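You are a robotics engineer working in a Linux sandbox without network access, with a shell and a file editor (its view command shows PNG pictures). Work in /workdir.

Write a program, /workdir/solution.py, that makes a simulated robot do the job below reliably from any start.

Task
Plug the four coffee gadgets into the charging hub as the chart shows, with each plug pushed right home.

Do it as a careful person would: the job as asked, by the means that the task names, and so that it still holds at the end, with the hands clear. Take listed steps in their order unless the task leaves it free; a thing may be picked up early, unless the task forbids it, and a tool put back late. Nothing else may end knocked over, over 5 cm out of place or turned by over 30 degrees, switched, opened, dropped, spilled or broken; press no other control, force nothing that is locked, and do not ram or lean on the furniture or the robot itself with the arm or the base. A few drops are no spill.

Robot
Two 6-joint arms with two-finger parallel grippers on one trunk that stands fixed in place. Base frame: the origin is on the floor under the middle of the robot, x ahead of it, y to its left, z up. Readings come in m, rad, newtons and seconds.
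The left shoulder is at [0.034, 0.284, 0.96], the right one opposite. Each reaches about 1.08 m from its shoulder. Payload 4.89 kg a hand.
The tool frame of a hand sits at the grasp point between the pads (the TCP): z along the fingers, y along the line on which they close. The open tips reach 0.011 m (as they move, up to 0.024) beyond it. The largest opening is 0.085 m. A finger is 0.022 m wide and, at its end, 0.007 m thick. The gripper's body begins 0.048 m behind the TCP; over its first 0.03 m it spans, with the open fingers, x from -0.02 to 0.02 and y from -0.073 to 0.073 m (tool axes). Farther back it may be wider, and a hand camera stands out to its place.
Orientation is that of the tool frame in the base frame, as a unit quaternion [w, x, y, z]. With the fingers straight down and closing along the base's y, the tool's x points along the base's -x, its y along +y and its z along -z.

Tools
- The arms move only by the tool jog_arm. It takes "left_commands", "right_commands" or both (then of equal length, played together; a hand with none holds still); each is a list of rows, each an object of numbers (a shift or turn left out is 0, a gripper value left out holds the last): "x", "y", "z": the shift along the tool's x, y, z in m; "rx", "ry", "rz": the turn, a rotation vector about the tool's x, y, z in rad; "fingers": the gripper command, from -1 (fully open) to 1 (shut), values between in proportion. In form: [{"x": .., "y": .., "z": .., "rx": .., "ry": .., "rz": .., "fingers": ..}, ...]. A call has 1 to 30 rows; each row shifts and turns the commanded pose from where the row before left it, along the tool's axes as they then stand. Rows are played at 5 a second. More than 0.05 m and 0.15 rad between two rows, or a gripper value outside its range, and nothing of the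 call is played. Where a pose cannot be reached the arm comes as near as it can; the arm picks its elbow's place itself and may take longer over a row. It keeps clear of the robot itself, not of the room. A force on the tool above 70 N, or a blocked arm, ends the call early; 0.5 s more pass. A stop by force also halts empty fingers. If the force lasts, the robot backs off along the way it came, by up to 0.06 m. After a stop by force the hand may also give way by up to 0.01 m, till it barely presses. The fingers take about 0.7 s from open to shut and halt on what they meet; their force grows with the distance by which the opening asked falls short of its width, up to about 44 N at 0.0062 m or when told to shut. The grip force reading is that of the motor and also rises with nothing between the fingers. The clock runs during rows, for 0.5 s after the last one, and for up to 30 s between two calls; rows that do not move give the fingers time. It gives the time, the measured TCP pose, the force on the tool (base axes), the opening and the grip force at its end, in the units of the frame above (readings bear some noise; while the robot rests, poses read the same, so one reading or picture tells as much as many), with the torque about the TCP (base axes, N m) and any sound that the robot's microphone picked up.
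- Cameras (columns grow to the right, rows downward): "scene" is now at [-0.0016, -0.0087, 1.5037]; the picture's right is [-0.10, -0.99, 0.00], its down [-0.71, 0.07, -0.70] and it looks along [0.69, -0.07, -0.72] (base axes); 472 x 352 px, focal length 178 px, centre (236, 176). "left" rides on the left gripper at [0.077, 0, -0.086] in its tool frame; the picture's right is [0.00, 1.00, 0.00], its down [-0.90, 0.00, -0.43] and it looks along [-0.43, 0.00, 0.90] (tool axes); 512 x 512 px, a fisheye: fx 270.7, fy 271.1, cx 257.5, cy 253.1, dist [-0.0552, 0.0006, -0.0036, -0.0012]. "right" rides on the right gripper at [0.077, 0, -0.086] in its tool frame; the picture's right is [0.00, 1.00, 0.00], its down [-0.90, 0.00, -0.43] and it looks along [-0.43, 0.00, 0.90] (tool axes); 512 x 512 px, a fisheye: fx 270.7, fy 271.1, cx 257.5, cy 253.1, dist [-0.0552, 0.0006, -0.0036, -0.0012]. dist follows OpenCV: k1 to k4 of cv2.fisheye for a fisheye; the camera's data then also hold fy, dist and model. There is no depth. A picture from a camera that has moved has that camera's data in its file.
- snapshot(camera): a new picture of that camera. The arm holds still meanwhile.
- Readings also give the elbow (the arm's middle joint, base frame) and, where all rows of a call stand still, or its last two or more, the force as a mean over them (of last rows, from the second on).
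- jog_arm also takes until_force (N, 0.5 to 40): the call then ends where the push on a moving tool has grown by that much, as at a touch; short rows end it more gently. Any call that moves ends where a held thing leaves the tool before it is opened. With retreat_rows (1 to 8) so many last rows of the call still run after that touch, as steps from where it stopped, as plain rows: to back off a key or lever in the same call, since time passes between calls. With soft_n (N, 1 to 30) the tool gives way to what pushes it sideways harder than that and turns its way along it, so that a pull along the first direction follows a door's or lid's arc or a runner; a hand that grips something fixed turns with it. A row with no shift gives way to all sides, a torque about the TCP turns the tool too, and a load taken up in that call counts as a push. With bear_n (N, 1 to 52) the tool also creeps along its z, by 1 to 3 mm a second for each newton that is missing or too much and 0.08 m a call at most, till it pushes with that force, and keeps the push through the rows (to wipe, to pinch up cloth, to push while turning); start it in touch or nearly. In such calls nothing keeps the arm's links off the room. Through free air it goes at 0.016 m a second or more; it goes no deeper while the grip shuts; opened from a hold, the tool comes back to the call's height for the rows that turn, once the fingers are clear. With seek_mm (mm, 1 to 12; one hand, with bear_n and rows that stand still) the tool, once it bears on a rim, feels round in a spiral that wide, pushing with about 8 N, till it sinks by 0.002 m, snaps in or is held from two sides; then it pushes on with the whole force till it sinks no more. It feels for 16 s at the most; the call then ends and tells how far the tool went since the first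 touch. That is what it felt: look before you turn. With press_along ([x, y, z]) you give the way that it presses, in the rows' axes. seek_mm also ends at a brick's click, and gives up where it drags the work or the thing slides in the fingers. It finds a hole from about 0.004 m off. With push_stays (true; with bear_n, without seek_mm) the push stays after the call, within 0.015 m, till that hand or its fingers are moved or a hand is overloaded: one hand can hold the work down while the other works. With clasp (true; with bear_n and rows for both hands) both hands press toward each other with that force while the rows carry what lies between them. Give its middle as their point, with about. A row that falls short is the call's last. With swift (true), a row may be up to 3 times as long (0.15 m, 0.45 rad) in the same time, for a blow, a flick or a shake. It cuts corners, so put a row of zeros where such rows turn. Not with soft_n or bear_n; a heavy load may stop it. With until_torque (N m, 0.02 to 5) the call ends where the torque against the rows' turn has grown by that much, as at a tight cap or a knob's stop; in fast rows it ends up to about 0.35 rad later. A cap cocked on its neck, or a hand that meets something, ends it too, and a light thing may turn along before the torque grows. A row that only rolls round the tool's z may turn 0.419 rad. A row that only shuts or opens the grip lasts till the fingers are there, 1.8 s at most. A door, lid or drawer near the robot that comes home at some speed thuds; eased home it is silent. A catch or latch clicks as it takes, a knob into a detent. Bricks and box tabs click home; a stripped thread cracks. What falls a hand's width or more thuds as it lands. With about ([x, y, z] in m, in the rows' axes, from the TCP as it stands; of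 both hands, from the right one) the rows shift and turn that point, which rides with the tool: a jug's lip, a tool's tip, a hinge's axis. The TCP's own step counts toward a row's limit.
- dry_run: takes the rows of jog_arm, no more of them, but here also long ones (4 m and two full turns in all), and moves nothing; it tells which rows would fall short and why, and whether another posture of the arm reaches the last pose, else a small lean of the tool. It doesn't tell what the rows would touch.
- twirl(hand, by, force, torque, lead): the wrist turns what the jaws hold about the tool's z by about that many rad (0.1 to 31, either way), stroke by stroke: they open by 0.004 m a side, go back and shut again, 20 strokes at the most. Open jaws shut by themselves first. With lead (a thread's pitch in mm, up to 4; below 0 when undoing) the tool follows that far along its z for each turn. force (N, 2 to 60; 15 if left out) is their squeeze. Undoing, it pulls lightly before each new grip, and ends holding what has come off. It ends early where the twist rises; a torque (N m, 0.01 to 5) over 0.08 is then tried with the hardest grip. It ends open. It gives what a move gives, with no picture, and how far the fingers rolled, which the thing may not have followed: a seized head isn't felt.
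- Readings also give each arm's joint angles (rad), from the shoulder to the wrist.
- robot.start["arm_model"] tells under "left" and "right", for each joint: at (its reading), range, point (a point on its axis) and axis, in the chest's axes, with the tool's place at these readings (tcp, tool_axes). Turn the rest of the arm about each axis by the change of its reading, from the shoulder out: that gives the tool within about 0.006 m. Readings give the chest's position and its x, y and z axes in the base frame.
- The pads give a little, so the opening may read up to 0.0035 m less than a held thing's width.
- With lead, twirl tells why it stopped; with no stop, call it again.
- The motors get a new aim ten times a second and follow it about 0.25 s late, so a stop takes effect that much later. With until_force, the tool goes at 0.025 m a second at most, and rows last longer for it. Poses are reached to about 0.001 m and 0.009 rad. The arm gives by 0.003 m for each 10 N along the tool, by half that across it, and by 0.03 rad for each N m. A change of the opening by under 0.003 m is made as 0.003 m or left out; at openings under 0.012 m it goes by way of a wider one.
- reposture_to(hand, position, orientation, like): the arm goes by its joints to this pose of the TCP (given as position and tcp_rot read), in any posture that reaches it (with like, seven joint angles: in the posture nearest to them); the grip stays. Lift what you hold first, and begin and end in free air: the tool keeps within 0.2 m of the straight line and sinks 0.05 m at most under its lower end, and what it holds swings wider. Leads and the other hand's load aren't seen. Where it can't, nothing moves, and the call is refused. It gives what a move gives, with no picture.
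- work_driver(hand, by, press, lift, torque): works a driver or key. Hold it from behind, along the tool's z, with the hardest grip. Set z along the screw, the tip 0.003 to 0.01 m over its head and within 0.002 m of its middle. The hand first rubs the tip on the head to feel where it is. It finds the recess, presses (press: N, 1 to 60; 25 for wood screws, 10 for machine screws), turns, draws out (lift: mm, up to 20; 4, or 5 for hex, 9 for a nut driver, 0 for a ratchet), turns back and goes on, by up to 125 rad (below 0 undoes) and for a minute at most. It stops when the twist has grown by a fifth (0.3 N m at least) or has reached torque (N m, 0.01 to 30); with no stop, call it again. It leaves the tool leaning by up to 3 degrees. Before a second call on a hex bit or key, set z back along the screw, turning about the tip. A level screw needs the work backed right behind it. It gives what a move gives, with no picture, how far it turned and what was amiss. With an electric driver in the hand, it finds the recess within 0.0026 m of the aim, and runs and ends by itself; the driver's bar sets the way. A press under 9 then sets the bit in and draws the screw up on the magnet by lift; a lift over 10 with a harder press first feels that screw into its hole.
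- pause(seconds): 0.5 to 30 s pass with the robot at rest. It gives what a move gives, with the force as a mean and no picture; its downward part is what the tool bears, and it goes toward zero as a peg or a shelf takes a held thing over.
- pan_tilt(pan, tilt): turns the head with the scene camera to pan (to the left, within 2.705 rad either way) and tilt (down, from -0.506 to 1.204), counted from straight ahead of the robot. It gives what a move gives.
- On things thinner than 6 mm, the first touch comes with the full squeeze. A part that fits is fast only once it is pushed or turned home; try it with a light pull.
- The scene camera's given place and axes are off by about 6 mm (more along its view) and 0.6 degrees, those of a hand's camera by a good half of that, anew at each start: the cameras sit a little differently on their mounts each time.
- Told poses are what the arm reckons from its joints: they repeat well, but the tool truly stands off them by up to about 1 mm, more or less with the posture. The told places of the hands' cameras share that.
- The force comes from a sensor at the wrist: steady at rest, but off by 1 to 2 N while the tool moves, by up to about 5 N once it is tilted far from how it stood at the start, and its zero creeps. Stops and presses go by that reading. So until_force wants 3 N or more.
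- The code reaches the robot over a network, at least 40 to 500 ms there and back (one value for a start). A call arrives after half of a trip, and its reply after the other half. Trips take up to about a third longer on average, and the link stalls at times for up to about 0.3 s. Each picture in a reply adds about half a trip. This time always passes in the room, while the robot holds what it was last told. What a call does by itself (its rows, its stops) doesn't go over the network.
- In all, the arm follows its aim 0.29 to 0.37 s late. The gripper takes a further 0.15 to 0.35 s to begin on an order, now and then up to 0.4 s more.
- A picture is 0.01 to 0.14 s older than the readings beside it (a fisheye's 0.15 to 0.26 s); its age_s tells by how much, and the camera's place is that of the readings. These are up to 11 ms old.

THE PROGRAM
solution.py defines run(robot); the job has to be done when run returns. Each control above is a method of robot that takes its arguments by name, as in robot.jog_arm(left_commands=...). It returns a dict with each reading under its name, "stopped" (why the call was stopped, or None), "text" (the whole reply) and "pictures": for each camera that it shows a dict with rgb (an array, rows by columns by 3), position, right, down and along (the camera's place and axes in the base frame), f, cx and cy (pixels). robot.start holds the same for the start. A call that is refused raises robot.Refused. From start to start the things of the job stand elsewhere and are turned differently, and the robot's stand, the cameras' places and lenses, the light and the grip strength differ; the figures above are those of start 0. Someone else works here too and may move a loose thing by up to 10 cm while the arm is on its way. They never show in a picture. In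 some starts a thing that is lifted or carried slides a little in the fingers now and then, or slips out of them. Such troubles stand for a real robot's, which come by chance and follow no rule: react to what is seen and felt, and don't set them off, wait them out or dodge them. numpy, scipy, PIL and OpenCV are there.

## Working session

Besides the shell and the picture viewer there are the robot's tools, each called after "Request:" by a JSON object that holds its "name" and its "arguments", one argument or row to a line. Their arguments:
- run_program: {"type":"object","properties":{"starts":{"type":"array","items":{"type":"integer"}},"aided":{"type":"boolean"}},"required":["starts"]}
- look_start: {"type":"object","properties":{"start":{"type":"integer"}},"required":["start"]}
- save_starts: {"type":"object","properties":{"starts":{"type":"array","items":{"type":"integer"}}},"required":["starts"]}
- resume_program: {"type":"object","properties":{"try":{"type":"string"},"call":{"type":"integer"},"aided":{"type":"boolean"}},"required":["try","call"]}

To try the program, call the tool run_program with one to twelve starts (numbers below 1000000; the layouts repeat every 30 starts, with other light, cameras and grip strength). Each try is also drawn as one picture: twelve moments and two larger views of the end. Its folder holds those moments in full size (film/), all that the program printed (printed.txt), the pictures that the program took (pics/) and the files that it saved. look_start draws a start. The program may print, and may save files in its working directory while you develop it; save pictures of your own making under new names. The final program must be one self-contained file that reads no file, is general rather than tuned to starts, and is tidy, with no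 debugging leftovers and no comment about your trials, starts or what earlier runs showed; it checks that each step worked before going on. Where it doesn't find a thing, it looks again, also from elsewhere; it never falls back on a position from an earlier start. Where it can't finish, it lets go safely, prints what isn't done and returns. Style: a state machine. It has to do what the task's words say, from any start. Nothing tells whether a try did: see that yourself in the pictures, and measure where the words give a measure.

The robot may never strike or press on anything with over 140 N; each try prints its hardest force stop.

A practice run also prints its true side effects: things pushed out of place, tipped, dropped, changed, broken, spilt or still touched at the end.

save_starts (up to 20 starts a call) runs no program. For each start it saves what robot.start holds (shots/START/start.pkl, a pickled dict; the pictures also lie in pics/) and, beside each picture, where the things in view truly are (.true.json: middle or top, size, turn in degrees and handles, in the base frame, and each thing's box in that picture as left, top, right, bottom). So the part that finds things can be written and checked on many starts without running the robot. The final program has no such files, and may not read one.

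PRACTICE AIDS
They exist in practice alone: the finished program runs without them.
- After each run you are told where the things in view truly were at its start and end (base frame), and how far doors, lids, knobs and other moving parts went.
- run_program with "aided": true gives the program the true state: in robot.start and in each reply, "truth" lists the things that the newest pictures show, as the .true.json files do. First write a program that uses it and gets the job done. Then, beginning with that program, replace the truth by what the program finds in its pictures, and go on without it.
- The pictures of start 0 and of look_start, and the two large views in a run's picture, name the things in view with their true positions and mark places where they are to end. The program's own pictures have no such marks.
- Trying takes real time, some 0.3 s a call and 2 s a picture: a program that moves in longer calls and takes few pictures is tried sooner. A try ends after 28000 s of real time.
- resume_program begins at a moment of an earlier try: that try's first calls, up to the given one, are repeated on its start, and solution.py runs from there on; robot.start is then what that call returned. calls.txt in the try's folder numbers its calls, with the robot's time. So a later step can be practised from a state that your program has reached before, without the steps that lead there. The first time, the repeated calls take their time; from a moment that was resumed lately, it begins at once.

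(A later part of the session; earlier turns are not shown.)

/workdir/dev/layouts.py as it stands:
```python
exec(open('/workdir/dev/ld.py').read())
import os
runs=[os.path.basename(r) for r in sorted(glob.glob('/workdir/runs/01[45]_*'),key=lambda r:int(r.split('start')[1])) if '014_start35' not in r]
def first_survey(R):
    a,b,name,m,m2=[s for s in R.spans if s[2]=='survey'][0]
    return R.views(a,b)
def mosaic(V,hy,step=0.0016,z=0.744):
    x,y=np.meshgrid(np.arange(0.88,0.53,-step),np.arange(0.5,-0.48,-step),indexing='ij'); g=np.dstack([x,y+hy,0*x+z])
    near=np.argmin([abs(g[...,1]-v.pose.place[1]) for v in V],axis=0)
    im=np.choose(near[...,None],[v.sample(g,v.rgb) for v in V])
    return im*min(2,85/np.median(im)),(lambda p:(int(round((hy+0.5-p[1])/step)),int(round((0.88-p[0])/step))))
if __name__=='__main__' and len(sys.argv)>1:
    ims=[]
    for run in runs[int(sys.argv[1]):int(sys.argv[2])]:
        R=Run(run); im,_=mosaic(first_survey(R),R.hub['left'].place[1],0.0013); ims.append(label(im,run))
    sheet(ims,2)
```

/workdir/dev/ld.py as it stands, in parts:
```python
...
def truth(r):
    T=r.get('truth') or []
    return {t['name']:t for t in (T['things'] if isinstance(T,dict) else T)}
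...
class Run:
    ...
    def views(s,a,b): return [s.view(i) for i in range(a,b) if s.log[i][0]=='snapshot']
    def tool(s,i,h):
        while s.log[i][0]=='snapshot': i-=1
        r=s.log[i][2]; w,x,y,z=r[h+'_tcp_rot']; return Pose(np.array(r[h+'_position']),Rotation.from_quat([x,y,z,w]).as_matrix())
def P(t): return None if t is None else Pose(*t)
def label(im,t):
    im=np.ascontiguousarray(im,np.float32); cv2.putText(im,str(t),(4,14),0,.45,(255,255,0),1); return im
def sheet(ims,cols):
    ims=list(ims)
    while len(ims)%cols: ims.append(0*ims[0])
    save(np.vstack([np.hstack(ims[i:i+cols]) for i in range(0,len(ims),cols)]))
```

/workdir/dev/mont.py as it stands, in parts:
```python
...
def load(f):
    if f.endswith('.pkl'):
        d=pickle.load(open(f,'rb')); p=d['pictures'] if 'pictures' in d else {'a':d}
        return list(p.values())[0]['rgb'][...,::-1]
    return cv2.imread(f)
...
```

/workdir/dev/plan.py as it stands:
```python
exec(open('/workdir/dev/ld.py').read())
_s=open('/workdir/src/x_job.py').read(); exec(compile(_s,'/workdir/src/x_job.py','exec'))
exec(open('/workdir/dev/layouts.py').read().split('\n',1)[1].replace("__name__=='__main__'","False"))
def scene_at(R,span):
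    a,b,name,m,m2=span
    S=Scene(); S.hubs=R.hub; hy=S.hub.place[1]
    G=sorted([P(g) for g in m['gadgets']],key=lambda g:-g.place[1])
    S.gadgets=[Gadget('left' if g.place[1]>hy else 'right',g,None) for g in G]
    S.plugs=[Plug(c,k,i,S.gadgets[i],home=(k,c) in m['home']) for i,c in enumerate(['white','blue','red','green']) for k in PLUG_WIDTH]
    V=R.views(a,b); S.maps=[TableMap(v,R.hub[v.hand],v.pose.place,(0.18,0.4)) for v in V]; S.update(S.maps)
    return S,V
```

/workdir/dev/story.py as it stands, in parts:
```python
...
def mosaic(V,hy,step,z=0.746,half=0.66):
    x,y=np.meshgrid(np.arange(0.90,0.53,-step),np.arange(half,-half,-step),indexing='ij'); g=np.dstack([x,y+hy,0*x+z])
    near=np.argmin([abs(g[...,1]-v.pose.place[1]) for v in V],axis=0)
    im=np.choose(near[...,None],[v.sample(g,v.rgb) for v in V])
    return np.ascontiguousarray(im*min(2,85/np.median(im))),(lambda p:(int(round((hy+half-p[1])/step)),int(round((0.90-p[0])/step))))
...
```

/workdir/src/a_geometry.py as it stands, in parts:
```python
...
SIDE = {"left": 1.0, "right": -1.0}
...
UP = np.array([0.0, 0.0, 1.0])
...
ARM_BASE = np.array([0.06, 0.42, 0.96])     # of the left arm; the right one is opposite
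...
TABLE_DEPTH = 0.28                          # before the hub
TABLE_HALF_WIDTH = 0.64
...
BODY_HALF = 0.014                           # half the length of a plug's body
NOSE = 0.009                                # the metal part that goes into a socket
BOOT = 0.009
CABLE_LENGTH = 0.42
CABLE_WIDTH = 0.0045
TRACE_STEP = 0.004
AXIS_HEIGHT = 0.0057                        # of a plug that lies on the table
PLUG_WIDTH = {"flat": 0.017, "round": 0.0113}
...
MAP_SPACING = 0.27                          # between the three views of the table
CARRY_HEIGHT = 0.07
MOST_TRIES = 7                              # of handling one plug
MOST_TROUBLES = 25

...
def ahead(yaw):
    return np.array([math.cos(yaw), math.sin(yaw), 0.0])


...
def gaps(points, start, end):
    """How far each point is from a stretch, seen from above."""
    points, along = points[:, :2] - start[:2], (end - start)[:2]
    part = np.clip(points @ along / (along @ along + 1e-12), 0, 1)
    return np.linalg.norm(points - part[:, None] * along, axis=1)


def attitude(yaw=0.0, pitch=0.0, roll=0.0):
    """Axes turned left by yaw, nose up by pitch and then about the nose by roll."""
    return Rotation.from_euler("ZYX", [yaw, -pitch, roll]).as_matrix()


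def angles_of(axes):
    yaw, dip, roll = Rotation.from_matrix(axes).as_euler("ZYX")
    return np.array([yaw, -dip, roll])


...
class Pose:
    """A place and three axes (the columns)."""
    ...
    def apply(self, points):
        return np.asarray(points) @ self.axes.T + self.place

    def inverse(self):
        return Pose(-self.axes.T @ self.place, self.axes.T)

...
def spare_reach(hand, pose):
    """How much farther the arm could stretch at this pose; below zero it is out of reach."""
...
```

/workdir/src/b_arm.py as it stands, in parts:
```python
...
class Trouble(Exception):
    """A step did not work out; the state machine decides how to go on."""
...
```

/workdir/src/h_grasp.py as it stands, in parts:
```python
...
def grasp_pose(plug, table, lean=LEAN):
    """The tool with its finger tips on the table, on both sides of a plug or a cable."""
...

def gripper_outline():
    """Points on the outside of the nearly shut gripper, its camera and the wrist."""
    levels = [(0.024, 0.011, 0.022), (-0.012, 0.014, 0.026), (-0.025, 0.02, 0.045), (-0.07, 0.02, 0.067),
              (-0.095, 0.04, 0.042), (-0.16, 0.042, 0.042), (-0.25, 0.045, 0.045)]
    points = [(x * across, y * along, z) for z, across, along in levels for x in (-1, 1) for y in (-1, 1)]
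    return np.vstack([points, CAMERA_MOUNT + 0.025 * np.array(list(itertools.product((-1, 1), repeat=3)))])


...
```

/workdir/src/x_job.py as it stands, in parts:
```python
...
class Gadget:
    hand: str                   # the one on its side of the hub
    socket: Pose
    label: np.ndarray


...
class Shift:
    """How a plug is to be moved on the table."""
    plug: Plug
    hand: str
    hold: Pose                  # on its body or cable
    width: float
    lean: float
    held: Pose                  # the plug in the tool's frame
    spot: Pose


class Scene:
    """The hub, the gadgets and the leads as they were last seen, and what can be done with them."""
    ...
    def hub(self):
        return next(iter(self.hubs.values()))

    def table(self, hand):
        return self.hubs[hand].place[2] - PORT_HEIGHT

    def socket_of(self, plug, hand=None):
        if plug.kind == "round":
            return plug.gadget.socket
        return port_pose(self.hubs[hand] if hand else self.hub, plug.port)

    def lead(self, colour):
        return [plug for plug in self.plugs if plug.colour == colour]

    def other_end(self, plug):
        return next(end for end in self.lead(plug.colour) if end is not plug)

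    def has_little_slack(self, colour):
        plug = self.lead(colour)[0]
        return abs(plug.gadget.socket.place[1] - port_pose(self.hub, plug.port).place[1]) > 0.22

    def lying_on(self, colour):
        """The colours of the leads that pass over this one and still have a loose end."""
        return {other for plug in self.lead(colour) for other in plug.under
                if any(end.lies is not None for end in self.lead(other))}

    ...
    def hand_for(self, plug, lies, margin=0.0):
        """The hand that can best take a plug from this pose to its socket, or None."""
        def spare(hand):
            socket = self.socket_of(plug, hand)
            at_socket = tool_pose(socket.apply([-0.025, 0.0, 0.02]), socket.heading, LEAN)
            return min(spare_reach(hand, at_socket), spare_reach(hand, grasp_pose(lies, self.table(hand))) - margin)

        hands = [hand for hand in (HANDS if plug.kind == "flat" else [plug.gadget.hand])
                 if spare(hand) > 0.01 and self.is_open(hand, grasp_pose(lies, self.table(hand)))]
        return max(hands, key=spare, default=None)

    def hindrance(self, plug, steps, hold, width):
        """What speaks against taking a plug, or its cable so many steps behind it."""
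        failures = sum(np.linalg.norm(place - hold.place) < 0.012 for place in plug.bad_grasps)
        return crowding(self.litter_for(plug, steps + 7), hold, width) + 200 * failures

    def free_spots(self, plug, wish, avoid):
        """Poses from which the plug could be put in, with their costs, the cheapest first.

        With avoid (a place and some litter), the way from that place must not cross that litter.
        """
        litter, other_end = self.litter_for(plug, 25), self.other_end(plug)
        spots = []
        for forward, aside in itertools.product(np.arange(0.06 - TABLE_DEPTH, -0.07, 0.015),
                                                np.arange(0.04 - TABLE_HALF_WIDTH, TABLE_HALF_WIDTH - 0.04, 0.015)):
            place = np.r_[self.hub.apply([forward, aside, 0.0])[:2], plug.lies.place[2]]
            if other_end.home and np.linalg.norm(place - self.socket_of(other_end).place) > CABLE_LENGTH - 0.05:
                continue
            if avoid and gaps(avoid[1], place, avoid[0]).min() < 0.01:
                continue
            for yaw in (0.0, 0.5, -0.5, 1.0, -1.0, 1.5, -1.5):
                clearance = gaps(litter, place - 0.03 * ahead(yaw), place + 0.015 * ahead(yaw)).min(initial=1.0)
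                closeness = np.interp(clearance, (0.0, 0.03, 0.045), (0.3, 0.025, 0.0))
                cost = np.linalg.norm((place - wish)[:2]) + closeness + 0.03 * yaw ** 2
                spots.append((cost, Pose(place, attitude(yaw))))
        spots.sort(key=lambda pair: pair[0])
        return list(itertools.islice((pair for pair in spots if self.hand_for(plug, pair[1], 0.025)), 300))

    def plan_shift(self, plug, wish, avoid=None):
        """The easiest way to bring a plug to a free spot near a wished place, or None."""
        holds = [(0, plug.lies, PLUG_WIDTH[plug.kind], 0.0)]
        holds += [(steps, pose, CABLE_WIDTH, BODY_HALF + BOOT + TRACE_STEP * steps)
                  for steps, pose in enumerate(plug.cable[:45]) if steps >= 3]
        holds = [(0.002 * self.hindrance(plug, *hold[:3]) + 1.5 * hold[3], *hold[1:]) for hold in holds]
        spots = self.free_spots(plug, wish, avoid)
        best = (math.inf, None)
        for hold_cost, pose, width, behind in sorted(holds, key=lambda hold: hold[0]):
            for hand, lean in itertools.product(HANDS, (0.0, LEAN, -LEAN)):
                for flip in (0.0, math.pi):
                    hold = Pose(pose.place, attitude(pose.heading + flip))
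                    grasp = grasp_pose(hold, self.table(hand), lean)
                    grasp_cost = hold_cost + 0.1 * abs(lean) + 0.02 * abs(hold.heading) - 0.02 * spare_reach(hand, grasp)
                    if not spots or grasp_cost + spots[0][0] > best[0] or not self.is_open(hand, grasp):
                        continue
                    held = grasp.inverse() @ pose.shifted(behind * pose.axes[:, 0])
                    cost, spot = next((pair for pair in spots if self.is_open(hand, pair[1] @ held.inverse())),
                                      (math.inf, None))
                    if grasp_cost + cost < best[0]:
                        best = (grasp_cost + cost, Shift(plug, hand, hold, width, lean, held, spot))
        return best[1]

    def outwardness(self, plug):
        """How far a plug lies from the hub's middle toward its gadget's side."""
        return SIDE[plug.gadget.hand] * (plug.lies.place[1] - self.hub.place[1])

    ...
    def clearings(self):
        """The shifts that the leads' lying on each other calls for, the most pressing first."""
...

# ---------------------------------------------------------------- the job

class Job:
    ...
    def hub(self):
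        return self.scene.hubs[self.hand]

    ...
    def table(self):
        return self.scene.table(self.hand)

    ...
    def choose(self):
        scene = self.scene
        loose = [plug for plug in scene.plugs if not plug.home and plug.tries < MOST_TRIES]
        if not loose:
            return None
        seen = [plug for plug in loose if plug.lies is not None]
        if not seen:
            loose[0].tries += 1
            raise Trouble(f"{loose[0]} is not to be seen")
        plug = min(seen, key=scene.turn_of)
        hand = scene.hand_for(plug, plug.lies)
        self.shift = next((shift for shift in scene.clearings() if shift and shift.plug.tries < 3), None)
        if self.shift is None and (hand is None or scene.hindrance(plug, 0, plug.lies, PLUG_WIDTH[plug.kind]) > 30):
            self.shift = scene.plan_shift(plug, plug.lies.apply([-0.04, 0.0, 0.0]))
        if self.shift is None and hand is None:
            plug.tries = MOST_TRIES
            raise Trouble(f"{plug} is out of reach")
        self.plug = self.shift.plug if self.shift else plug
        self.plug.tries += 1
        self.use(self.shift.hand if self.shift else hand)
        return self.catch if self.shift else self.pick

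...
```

View /workdir/tmp/m.png

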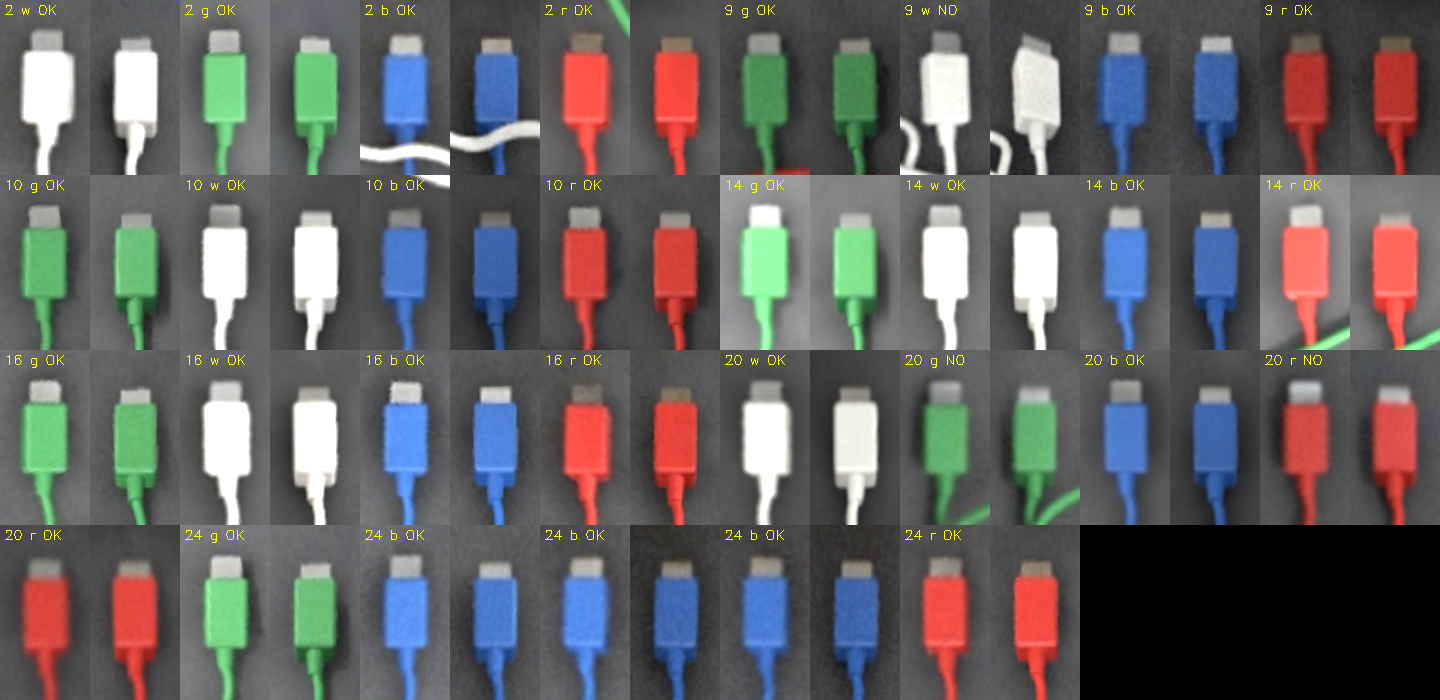

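```bash
cd /workdir && cat > dev/lineups.py <<'E'
exec(open('/workdir/dev/ld.py').read())
for run in sys.argv[1:]:
    R=Run(run)
    for k,(a,b,name,m,m2) in enumerate(R.spans):
        h=m['hand']
        if name=='line_up' and not m.get('note'):
            V=R.views(a,b); H=P(m2['held']); S=P(m2['socket']); E=R.tool(V[1].i,h)@H; nx=R.spans[k+1]
            taps=[(r[h+'_position'],r[h+'_ft_force']) for n,kw,r in R.log[nx[0]:nx[1]] if kw.get('until_force')==10]
            t=V[1].truth.get(f"{m['plug'][0]} {m['plug'][1]} plug"); s=''
            if t: s=f"err {1000*(E.apply([0,0,0])-t['centre'])} tilt {t.get('tilt')} yaw {t['yaw']} dz {1000*(t['foot_top_z'][1]-t['foot_top_z'][0]):.0f}"
            if len(taps)>1 or '20' in run:
                print(run,m['plug'],h,'taps',len(taps),s,'held',1000*H.place,'ang',angles_of(E.axes),'sock-port',1000*(S.place-P(m['socket']).place), 'S',1000*S.place)
            if len(taps)>1:
                for p,f in taps: print('      ',1000*(np.array(p)+R.tool(V[1].i,h).axes@H.apply([BODY_HALF+NOSE,0,0])-S.place),np.array(f))
E
python dev/lineups.py 016_start20; sed -n 1,200p src/d_hub.py
```

```text
016_start20 ('round', 'white') left taps 1 err [ 0.77 -1.35  0.47] tilt 90 yaw -90.0 dz 12 held [-4.46 -0.56 23.54] ang [-0.01 -0.   -0.  ] sock-port [0.   0.12 0.09] S [865.04 349.91 784.17]
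016_start20 ('round', 'green') right taps 1 err [ 1.48  1.67 -0.86] tilt 89 yaw -90.0 dz 13 held [-4.2   1.72 24.28] ang [-0.01 -0.   -0.  ] sock-port [ 0.    0.13 -0.11] S [ 866.17 -328.5   782.49]
016_start20 ('flat', 'white') left taps 1 err [ 0.5  -1.21  0.37] tilt 91 yaw 90.0 dz 12 held [-3.84 -0.68 24.64] ang [0.   0.01 0.  ] sock-port [0.   0.17 0.06] S [864.23  65.12 786.03]
016_start20 ('flat', 'green') right taps 11 err [-1.08  1.46 -0.31] tilt 92 yaw 90.0 dz 13 held [-3.82  1.85 23.58] ang [-0.    0.01 -0.  ] sock-port [ 0.    0.22 -0.07] S [865.08 -63.98 784.25]
       [ 2.34 -0.17  0.56] [ 1.7  0.5 -0.1]
       [ 1.84 -0.37  0.56] [-0.5 -0.1 -0.6]
       [-1.86 -0.47 -0.84] [0.  0.  0.9]
       [-1.06  1.93  0.36] [-0.9 -0.2  0.9]
       [ 3.04 -0.77  0.56] [-0.2  1.   0.4]
       [-0.96  0.13  3.26] [-1.3  0.1  0.5]
       [-1.06 -0.07 -2.34] [-0.7  0.2  0.7]
       [ 1.24 -0.07  1.16] [-2.2 -1.5  0.8]
       [ 2.44 -0.47  0.16] [2.2 0.9 2.2]
       [ 3.14 -0.47  0.76] [-0.4  0.1  0.6]
       [-1.16  1.23 -0.44] [-1.1  0.1  0.7]
016_start20 ('round', 'blue') left taps 1 err [-0.15 -0.71 -0.05] tilt 89 yaw -90.0 dz 15 held [-4.27 -0.9  24.21] ang [-0.01 -0.    0.  ] sock-port [0.   0.14 0.07] S [864.52 204.15 784.3 ]
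016_start20 ('flat', 'blue') left taps 1 err [-0.64 -0.12  0.93] tilt 90 yaw -90.0 dz 12 held [-4.23 -0.17 23.22] ang [-0.  0. -0.] sock-port [ 0.    0.04 -0.2 ] S [864.15  20.99 785.78]
016_start20 ('round', 'red') right taps 1 err [ 1.13  2.18 -1.02] tilt 91 yaw -92.0 dz 13 held [-3.96  2.15 25.32] ang [-0.03 -0.    0.  ] sock-port [ 0.01  0.41 -0.22] S [ 866.01 -196.3   782.49]
016_start20 ('flat', 'red') right taps 11 err [-1.61  1.55  0.62] tilt 93 yaw -90.0 dz 13 held [-4.36  2.02 24.08] ang [-0.    0.01  0.  ] sock-port [ 0.    0.12 -0.11] S [865.1  -20.08 784.21]
       [1.98 0.34 1.15] [-0.2  0.2  1.2]
       [2.78 0.04 0.75] [1.3 1.  0.7]
       [ 0.98 -0.06 -0.15] [-0.8  0.3  2.4]
       [ 0.68  0.14 -0.15] [-0.8  0.2  1.1]
       [ 2.68 -0.36  0.65] [0.3 0.1 0.9]
       [-1.22  0.44  2.75] [0.  0.2 0.6]
       [-1.52 -0.76 -2.35] [-0.8  0.   0.7]
       [-0.02  0.64  0.65] [-0.2 -1.9  1. ]
       [-0.52 -0.96 -0.35] [-1.3  0.1  2.5]
       [ 2.18 -0.76  0.35] [2.7 1.3 0.6]
       [-1.02  1.74 -1.05] [-0.8  0.   0.6]
016_start20 ('flat', 'red') right taps 1 err [ 0.33  1.8  -0.89] tilt 90 yaw -90.0 dz 12 held [-4.27  1.78 25.12] ang [-0.  0. -0.] sock-port [-0.   -0.   -0.03] S [865.1  -20.2  784.29]

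# ---------------------------------------------------------------- the hub

def port_shade(right, up):
    return 1.0 - ((np.abs(right) < 0.0066) & (np.abs(up) < 0.0028))


def hub_shade(right, up):
    from_port = right - (np.clip(np.floor(right / PORT_PITCH), -2, 1) + 0.5) * PORT_PITCH
    digit = (np.abs(from_port) < 0.004) & (np.abs(up - 0.0185) < 0.007)
    face = (np.abs(right) < HUB_HALF_WIDTH) & (up > -0.015)
    return np.where(face, port_shade(from_port, up) - 0.5 * digit, 0.4)


def port_pose(hub, index):
    """A port of the hub, counted from 0 at the left; its first axis points into it."""
    return hub.shifted(hub.axes[:, 1] * (1.5 - index) * PORT_PITCH)


def find_hub(view):
    """The middle of the hub's row of ports, roughly, or None."""
    template = drawn(hub_shade, 0.102, 0.024, 0.0015, 0.0012)
    best = (0.55, None)
    for distance in np.arange(0.74, 1.0, 0.008):
        grid = wall_grid(np.array([distance, 0.0, 0.0]), 0.0, (-0.42, 0.42), (0.66, 0.92), 0.0015)
        best = max(best, peak(match(view.sample(grid), template), grid), key=lambda found: found[0])
    return None if best[1] is None else Pose(best[1], np.eye(3))


def find_port(view, port, margin):
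    """The point of the hub's face where the view shows this port, or None."""
    grid = wall_grid(port.place, port.heading, (-margin - 0.009, margin + 0.009),
                     (-margin - 0.006, margin + 0.006), 0.0003)
    score, point = peak(match(view.sample(grid), drawn(port_shade, 0.0084, 0.0054, 0.0003, 0.0006)), grid)
    return point if score > 0.8 else None


def find_ports(view, hub):
    """The pixel of each port that the view shows, by its index."""
    grid = wall_grid(hub.place, hub.heading, (-0.135, 0.135), (-0.06, 0.06), 0.001)
    score, middle = peak(match(view.sample(grid), drawn(hub_shade, 0.102, 0.024, 0.001, 0.001)), grid)
    if score < 0.4:
        return {}
    points = {index: find_port(view, port_pose(Pose(middle, hub.axes), index), 0.006) for index in range(4)}
    return {index: view.project(point) for index, point in points.items() if point is not None}


def calibrate(sightings, hub):
    """Fits the camera's error on its mount, and the hub, to (view, port pixels) pairs."""
    def hub_of(values):
        return Pose(hub.place + values[6:9], attitude(hub.heading + values[9]))

    def errors(values):
        parts = [values[:3] / 0.003, values[3:6] / 0.006, values[6:9] / 0.05]
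        for view, pixels in sightings:
            view.correct(values[:6])
            parts += [(view.project(port_pose(hub_of(values), index).place) - pixel) / 0.2
                      for index, pixel in pixels.items()]
        return np.concatenate(parts)

    fit = least_squares(errors, np.zeros(10), x_scale=0.003)
    fit = least_squares(errors, fit.x, x_scale=0.003, loss="soft_l1", f_scale=2.0)
    return fit.x[:6], hub_of(fit.x), 0.2 * float(np.median(np.abs(fit.fun[9:])))
```

```bash
cd /workdir && cat > /tmp/a.py <<'E'
exec(open('/workdir/dev/plan.py').read())
CABLE_LENGTH=0.6
for run in ['016_start2','016_start20','016_start24','016_start14']:
    R=Run(run); S,V=scene_at(R,[s for s in R.spans if s[2]=='survey'][0]); out=[]
    for p in S.plugs:
        o=S.other_end(p); b=o.lies.apply([-BODY_HALF-BOOT,0,0]); d=[np.linalg.norm((q.place-b)[:2]) for q in p.cable]
        if d and min(d)<0.005: out.append((p.colour,round(TRACE_STEP*(np.argmin(d)+1)-0.002,3)))
    print(run,out)
ims=[]
for run in ['016_start2','016_start10','016_start14','016_start16']:
    R=Run(run); a,b=[s for s in R.spans if s[2]=='survey'][-1][:2]
    im,px=mosaic(R.views(a,b),R.hub['left'].place[1],0.0013,0.742); im=np.ascontiguousarray(im)
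    for x in (0.765,0.715,0.665): cv2.line(im,px([x,1,0]),px([x,-1,0]),(90,90,0),1)
    ims.append(label(im,run))
sheet(ims,2)
E
python /tmp/a.py
```

```text
016_start2 [('white', np.float64(0.47)), ('white', np.float64(0.47)), ('blue', np.float64(0.47)), ('blue', np.float64(0.47)), ('red', np.float64(0.474)), ('red', np.float64(0.474)), ('green', np.float64(0.47)), ('green', np.float64(0.47))]
016_start20 [('white', np.float64(0.47)), ('white', np.float64(0.47)), ('blue', np.float64(0.45)), ('blue', np.float64(0.45)), ('red', np.float64(0.47)), ('red', np.float64(0.47)), ('green', np.float64(0.466)), ('green', np.float64(0.466))]
016_start24 [('white', np.float64(0.47)), ('white', np.float64(0.47)), ('blue', np.float64(0.47)), ('blue', np.float64(0.47)), ('red', np.float64(0.47)), ('red', np.float64(0.47)), ('green', np.float64(0.466)), ('green', np.float64(0.466))]
016_start14 [('white', np.float64(0.47)), ('white', np.float64(0.47)), ('blue', np.float64(0.47)), ('blue', np.float64(0.47)), ('red', np.float64(0.47)), ('red', np.float64(0.47)), ('green', np.float64(0.47)), ('green', np.float64(0.47))]
```

View /workdir/tmp/m.png

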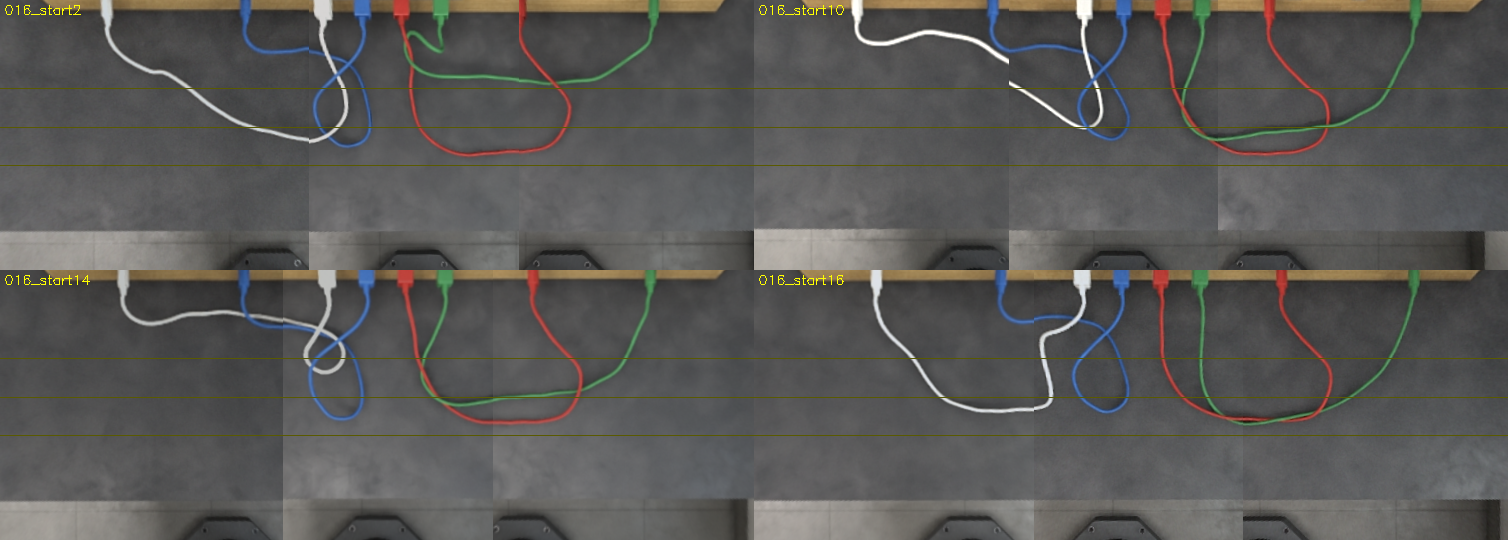

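```bash
cd /workdir && mkdir -p old && cp -r src old/src_016 && python - <<'E'
import re
p='src/a_geometry.py'; s=open(p).read()
s=s.replace("CABLE_LENGTH = 0.42\n","CABLE_LENGTH = 0.47\n")
s=s.replace("BOOT = 0.009\n","BOOT = 0.009\nPLUG_LENGTH = NOSE + 2 * BODY_HALF + BOOT\n")
s=s.replace("TRACE_STEP = 0.004\n","""CABLE_BEND = 0.025                          # the radius with which it droops
HANGING_LENGTH = CABLE_LENGTH + PLUG_LENGTH
TOUCHDOWN = 0.1                             # how far before a socket its cable comes down on the table
LAID_LENGTH = HANGING_LENGTH - 0.075        # from there to the tip of the other plug
TRACE_STEP = 0.004
""")
open(p,'w').write(s)

p='src/h_grasp.py'; s=open(p).read()
s=s.replace('''def gripper_outline():''','''def hanging_pose(hand, place, height):
    """A plug whose cable hangs down onto a place from a height. High up it tilts, for the arm's reach."""
    part = np.clip((height - 0.12) / 0.3, 0.0, 1.0)
    outward = place - ARM_BASE * [1, SIDE[hand], 1]
    yaw, pitch = part * math.atan2(outward[1], outward[0]), part * 0.95
    boot = place + height * UP + CABLE_BEND * (1 - math.sin(pitch)) * ahead(yaw)
    axes = attitude(yaw, pitch)
    return Pose(boot + (BOOT + BODY_HALF) * axes[:, 0], axes)


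def arcs(start):
    """Ways for a cable to lie on the table: its places, and its heading at the far end."""
    parts = np.linspace(0.0, 1.0, 22)
    shapes = (parts, 0.5 - 0.5 * np.cos(math.pi * parts), parts ** 2, 1 - (1 - parts) ** 2)
    for side, first, bend, shape in itertools.product((1, -1), np.arange(1.3, 3.2, 0.15), np.arange(-0.4, 3.9, 0.15),
                                                      shapes):
        yaws = side * (first - bend * shape)
        steps = LAID_LENGTH / len(parts) * np.column_stack([np.cos(yaws), np.sin(yaws), 0 * yaws])
        yield start + np.vstack([np.zeros(3), np.cumsum(steps, axis=0)]), yaws[-1]


def gripper_outline():''')
open(p,'w').write(s)

p='src/x_job.py'; s=open(p).read()
a=s.index("    def outwardness(self, plug):"); b=s.index("# ---------------------------------------------------------------- the job")
s=s[:a]+'''    def plan_laying(self, plug, hand, held):
        """Tool poses that lay a hanging lead down, from a free spot for its loose end to before the plug's socket."""
        socket, loose = self.socket_of(plug, hand), self.other_end(plug)
        litter = np.vstack([points for colour, points in self.litter.items() if colour != plug.colour])
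        waiting = np.array([other.lies.place for other in self.plugs
                            if other.lies is not None and other.colour != plug.colour]).reshape(-1, 3)
        side = np.sign(self.socket_of(loose).place[1] - socket.place[1])
        options = []
        for places, yaw in arcs(socket.apply([-TOUCHDOWN, 0.0, self.table(hand) - socket.place[2]])):
            forward, aside, _ = self.hub.inverse().apply(places).T
            if forward.min() < 0.025 - TABLE_DEPTH or forward.max() > -0.06 or abs(aside).max() > TABLE_HALF_WIDTH - 0.05:
                continue
            end = Pose(places[-1] - (NOSE + BODY_HALF) * ahead(yaw), attitude(yaw))
            clearance = gaps(litter, end.apply([-0.04, 0.0, 0.0]), end.apply([0.015, 0.0, 0.0])).min(initial=1.0)
            nearest = np.linalg.norm(waiting[:, None] - places, axis=2).min(axis=1)
            cost = (np.interp(clearance, (0.0, 0.03, 0.06), (10.0, 2.5, 0.0))
                    + np.interp(nearest, (0.015, 0.045), (1.5, 0.0)).sum()
                    + np.interp(forward[-1], (0.025 - TABLE_DEPTH, 0.08 - TABLE_DEPTH, -0.1, -0.06), (3.0, 0.0, 0.0, 1.5))
                    + 0.4 * yaw ** 2 + 5.0 * (side * (places[-1, 1] - socket.place[1]) < 0))
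            options.append((cost, places[::-1], end))
        for _, places, end in sorted(options, key=lambda option: option[0]):
            heights = HANGING_LENGTH + 0.015 - np.linspace(0.0, LAID_LENGTH, len(places))
            way = [(places[0], LIFT_HEIGHT), *zip(places, heights)]
            poses = [hanging_pose(hand, *pair) @ held.inverse() for pair in way]
            if min(spare_reach(hand, pose) for pose in poses) > 0.015 and self.hand_for(loose, end, 0.03):
                return poses
        raise Trouble(f"there is no room for the {plug.colour} lead")

    def is_blocked(self, plug):
        return (self.hand_for(plug, plug.lies) is None
                or self.hindrance(plug, 0, plug.lies, PLUG_WIDTH[plug.kind]) > 30)

    def effort(self, plug):
        """Sorts the plugs. A lead that is begun is finished first.

        Else the best one to begin with is a flat plug, which must not be rolled over by dragging,
        of a lead that lies on top and will not come to hang over the flat plug of another.
        """
        if self.other_end(plug).home:
            return -1.0
        first, second = (self.socket_of(end).place for end in self.lead(plug.colour))
        sag = 0.4 * math.sqrt(max(CABLE_LENGTH ** 2 - np.sum((first - second) ** 2), 0.0)) + BODY_HALF
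        turns = np.linspace(0.0, math.pi, 60)[:, None]
        bight = (first + second) / 2 + np.cos(turns) * (first - second) / 2 - np.sin(turns) * sag * self.hub.axes[:, 0]
        hung_over = sum(np.interp(gaps(bight, *other.lies.apply([[-BODY_HALF, 0, 0], [BODY_HALF, 0, 0]])).min(),
                                  (0.02, 0.05), (1.0, 0.0))
                        for other in self.plugs
                        if other.kind == "flat" and other.lies is not None and other.colour != plug.colour)
        return 3.0 * self.is_blocked(plug) + 1.2 * (plug.kind == "round") + hung_over + 0.7 * len(self.lying_on(plug.colour))


'''+s[b:]
a=s.index("    def has_little_slack"); b=s.index("    def lying_on")
s=s[:a]+s[b:]
s=s.replace('''    def free_spots(self, plug, wish, avoid):
        """Poses from which the plug could be put in, with their costs, the cheapest first.

        With avoid (a place and some litter), the way from that place must not cross that litter.
        """''','''    def free_spots(self, plug, wish):
        """Poses near a wished place from which the plug could be put in, with their costs, the cheapest first."""''')
s=s.replace('''            if avoid and gaps(avoid[1], place, avoid[0]).min() < 0.01:
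                continue
''','')
s=s.replace("CABLE_LENGTH - 0.05:","CABLE_LENGTH - 0.08:")
s=s.replace('''    def plan_shift(self, plug, wish, avoid=None):
        """The easiest way to bring a plug to a free spot near a wished place, or None."""''','''    def plan_shift(self, plug):
        """The easiest way to bring a plug to a free spot, or None."""''')
s=s.replace("spots = self.free_spots(plug, wish, avoid)","spots = self.free_spots(plug, plug.lies.apply([-0.04, 0.0, 0.0]))")
s=s.replace("plug.cable[:45]","plug.cable[:30]")
s=s.replace('''        return max(hands, key=spare, default=None)
''','''        return max(hands, key=lambda hand: min(spare(hand), 0.03) + 0.001 * (hand == plug.gadget.hand), default=None)
''')
s=s.replace('''        plug = min(seen, key=scene.turn_of)
        hand = scene.hand_for(plug, plug.lies)
        self.shift = next((shift for shift in scene.clearings() if shift and shift.plug.tries < 3), None)
        if self.shift is None and (hand is None or scene.hindrance(plug, 0, plug.lies, PLUG_WIDTH[plug.kind]) > 30):
            self.shift = scene.plan_shift(plug, plug.lies.apply([-0.04, 0.0, 0.0]))
        if self.shift is None and hand is None:
            plug.tries = MOST_TRIES
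            raise Trouble(f"{plug} is out of reach")
        self.plug = self.shift.plug if self.shift else plug
        self.plug.tries += 1
''','''        plug = self.plug = min(seen, key=scene.effort)
        plug.tries += 1
        hand = scene.hand_for(plug, plug.lies)
        self.shift = scene.plan_shift(plug) if scene.is_blocked(plug) else None
        if self.shift is None and hand is None:
            raise Trouble(f"{plug} is out of reach")
''')
s=s.replace('''    plug: Plug
    hand: str
    hold: Pose''','''    hand: str
    hold: Pose''')
s=s.replace("Shift(plug, hand, hold, width, lean, held, spot)","Shift(hand, hold, width, lean, held, spot)")
open(p,'w').write(s)
p='src/a_geometry.py'; s=open(p).read()
s=s.replace("CARRY_HEIGHT = 0.07\n","CARRY_HEIGHT = 0.07\nLIFT_HEIGHT = HANGING_LENGTH + 0.055\n")
open(p,'w').write(s)
E
cat > /tmp/a.py <<'E'
exec(open('/workdir/dev/plan.py').read())
import copy
ims=[]; seen=set()
COL={'white':(255,255,255),'red':(255,80,80),'green':(60,255,60),'blue':(80,160,255)}
allruns=[r for r in runs+[f'016_start{k}' for k in (0,2,9,10,14,16,20,24)]]
for run in allruns:
    lay=int(run.split('start')[1])%30
    if lay in seen: continue
    seen.add(lay)
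    R=Run(run); S,V=scene_at(R,[s for s in R.spans if s[2]=='survey'][0])
    pickle.dump((S.hubs,S.gadgets,S.plugs,S.litter,mosaic(V,S.hub.place[1],0.002)[0]),open(f'/workdir/tmp/lay{lay}.pkl','wb'))
print(sorted(seen))
E
time python /tmp/a.py
```

```text
[0, 2, 3, 5, 6, 7, 9, 10, 12, 13, 14, 15, 16, 17, 18, 20, 21, 22, 24, 25, 26, 27, 28, 29]
real	0m42.847s
user	0m42.350s
sys	0m0.620s
```

```bash
cd /workdir && cat > dev/order.py <<'E'
exec(open('/workdir/dev/plan.py').read())
COL={'white':(255,255,255),'red':(255,80,80),'green':(60,255,60),'blue':(80,160,255)}
ims=[]
for lay in map(int,sys.argv[1:]):
    S=Scene(); S.hubs,S.gadgets,S.plugs,S.litter,im=pickle.load(open(f'/workdir/tmp/lay{lay}.pkl','rb')); hy=S.hub.place[1]
    im=np.ascontiguousarray(im*0.8); px=lambda p:(int(round((hy+0.5-p[1])/0.002)),int(round((0.88-p[0])/0.002)))
    out=[]; t0=time.time()
    for k in range(4):
        p=min([q for q in S.plugs if q.lies is not None],key=S.effort); e=S.effort(p); h=S.hand_for(p,p.lies)
        out.append(f"{p.kind[0]}{p.colour[0]}:{e:.1f}{(h or '-')[0]}")
        h=h or p.gadget.hand; held=grasp_pose(p.lies,S.table(h)).inverse()@p.lies
        poses=S.plan_laying(p,h,held); pts=[(q@held).apply([-0.023,0,0]) for q in poses]
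        for a,b in zip(pts,pts[1:]): cv2.line(im,px(a),px(b),COL[p.colour],1)
        cv2.putText(im,str(k+1),px(pts[0]),0,.45,COL[p.colour],1)
        a,b=(S.socket_of(q).place for q in S.lead(p.colour)); sag=0.4*math.sqrt(CABLE_LENGTH**2-np.sum((a-b)**2))+BODY_HALF; T=np.linspace(0,math.pi,200)[:,None]
        bight=(a+b)/2+np.cos(T)*(a-b)/2-np.sin(T)*sag*S.hub.axes[:,0]; S.litter[p.colour]=np.vstack([bight,bight+0.002])
        for q in S.lead(p.colour): q.home=True; q.lies=None; q.cable=[]; q.under={}
    print(lay,out,round(time.time()-t0,1)); ims.append(label(im,f"{lay} "+' '.join(out)))
sheet(ims,3)
E
python dev/order.py 0 2 3 5 6 7 9 10 12 13 14 15 16 17 18 20 21 22 24 25 26 27 28 29
```

```text
0 ['fw:1.0l', 'fr:0.0r', 'fg:0.7l', 'rb:1.2l'] 0.5
2 ['fr:0.0r', 'fg:0.0r', 'fw:0.5l', 'fb:0.0l'] 0.5
3 ['fr:0.8r', 'fg:1.0l', 'fb:0.0l', 'fw:0.0l'] 0.5
5 ['fw:0.0l', 'fr:0.0r', 'fg:0.0l', 'fb:0.0l'] 0.5
6 ['fr:0.3r', 'fg:0.0l', 'fw:1.0l', 'rb:1.2l'] 0.5
7 ['fw:0.1l', 'fr:0.0r', 'fg:0.0r', 'fb:0.0l'] 0.4
9 ['fw:0.0l', 'fr:0.0r', 'fg:0.7l', 'fb:0.0l'] 0.5
10 ['fr:0.3r', 'fb:0.3l', 'fw:0.8l', 'fg:0.0r'] 0.4
12 ['fw:0.0l', 'fr:0.0r', 'fg:0.7l', 'fb:0.0l'] 0.4
13 ['fr:0.7r', 'fg:0.1r', 'fb:0.0l', 'fw:0.0l'] 0.4
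14 ['fr:0.4r', 'fb:0.7l', 'fw:1.0l', 'rg:1.2r'] 0.4
15 ['fw:0.7l', 'fr:0.0r', 'fg:0.7l', 'fb:0.0l'] 0.5
16 ['fr:0.0r', 'fw:0.1l', 'fg:0.0r', 'fb:0.0l'] 0.5
17 ['fb:0.0l', 'fr:0.4r', 'fw:0.9l', 'fg:0.0r'] 0.5
18 ['fb:0.4l', 'fw:1.0l', 'fr:0.0r', 'fg:3.0r'] 0.5
20 ['fb:0.3l', 'fg:0.7r', 'fw:0.7l', 'fr:0.0r'] 0.4
21 ['fb:1.0l', 'fw:1.0l', 'fr:0.0r', 'fg:3.0r'] 0.5
22 ['fw:0.0l', 'fr:0.0r', 'fg:0.0r', 'fb:0.0l'] 0.5
24 ['fr:0.7r', 'fb:0.8l', 'fg:0.6r', 'fw:0.0l'] 0.5
25 ['fg:0.6r', 'fw:0.2l', 'fb:0.0l', 'fr:0.0r'] 0.5
26 ['fg:0.5r', 'fb:0.2l', 'fw:0.0l', 'fr:0.0r'] 0.5
27 ['fb:0.0l', 'fr:0.2r', 'fw:1.7l', 'fg:3.0r'] 0.4
28 ['fr:0.1r', 'fb:0.4l', 'fg:0.7r', 'fw:0.0l'] 0.5
29 ['fb:0.2l', 'fr:0.4r', 'fw:0.0l', 'fg:0.0r'] 0.5
```

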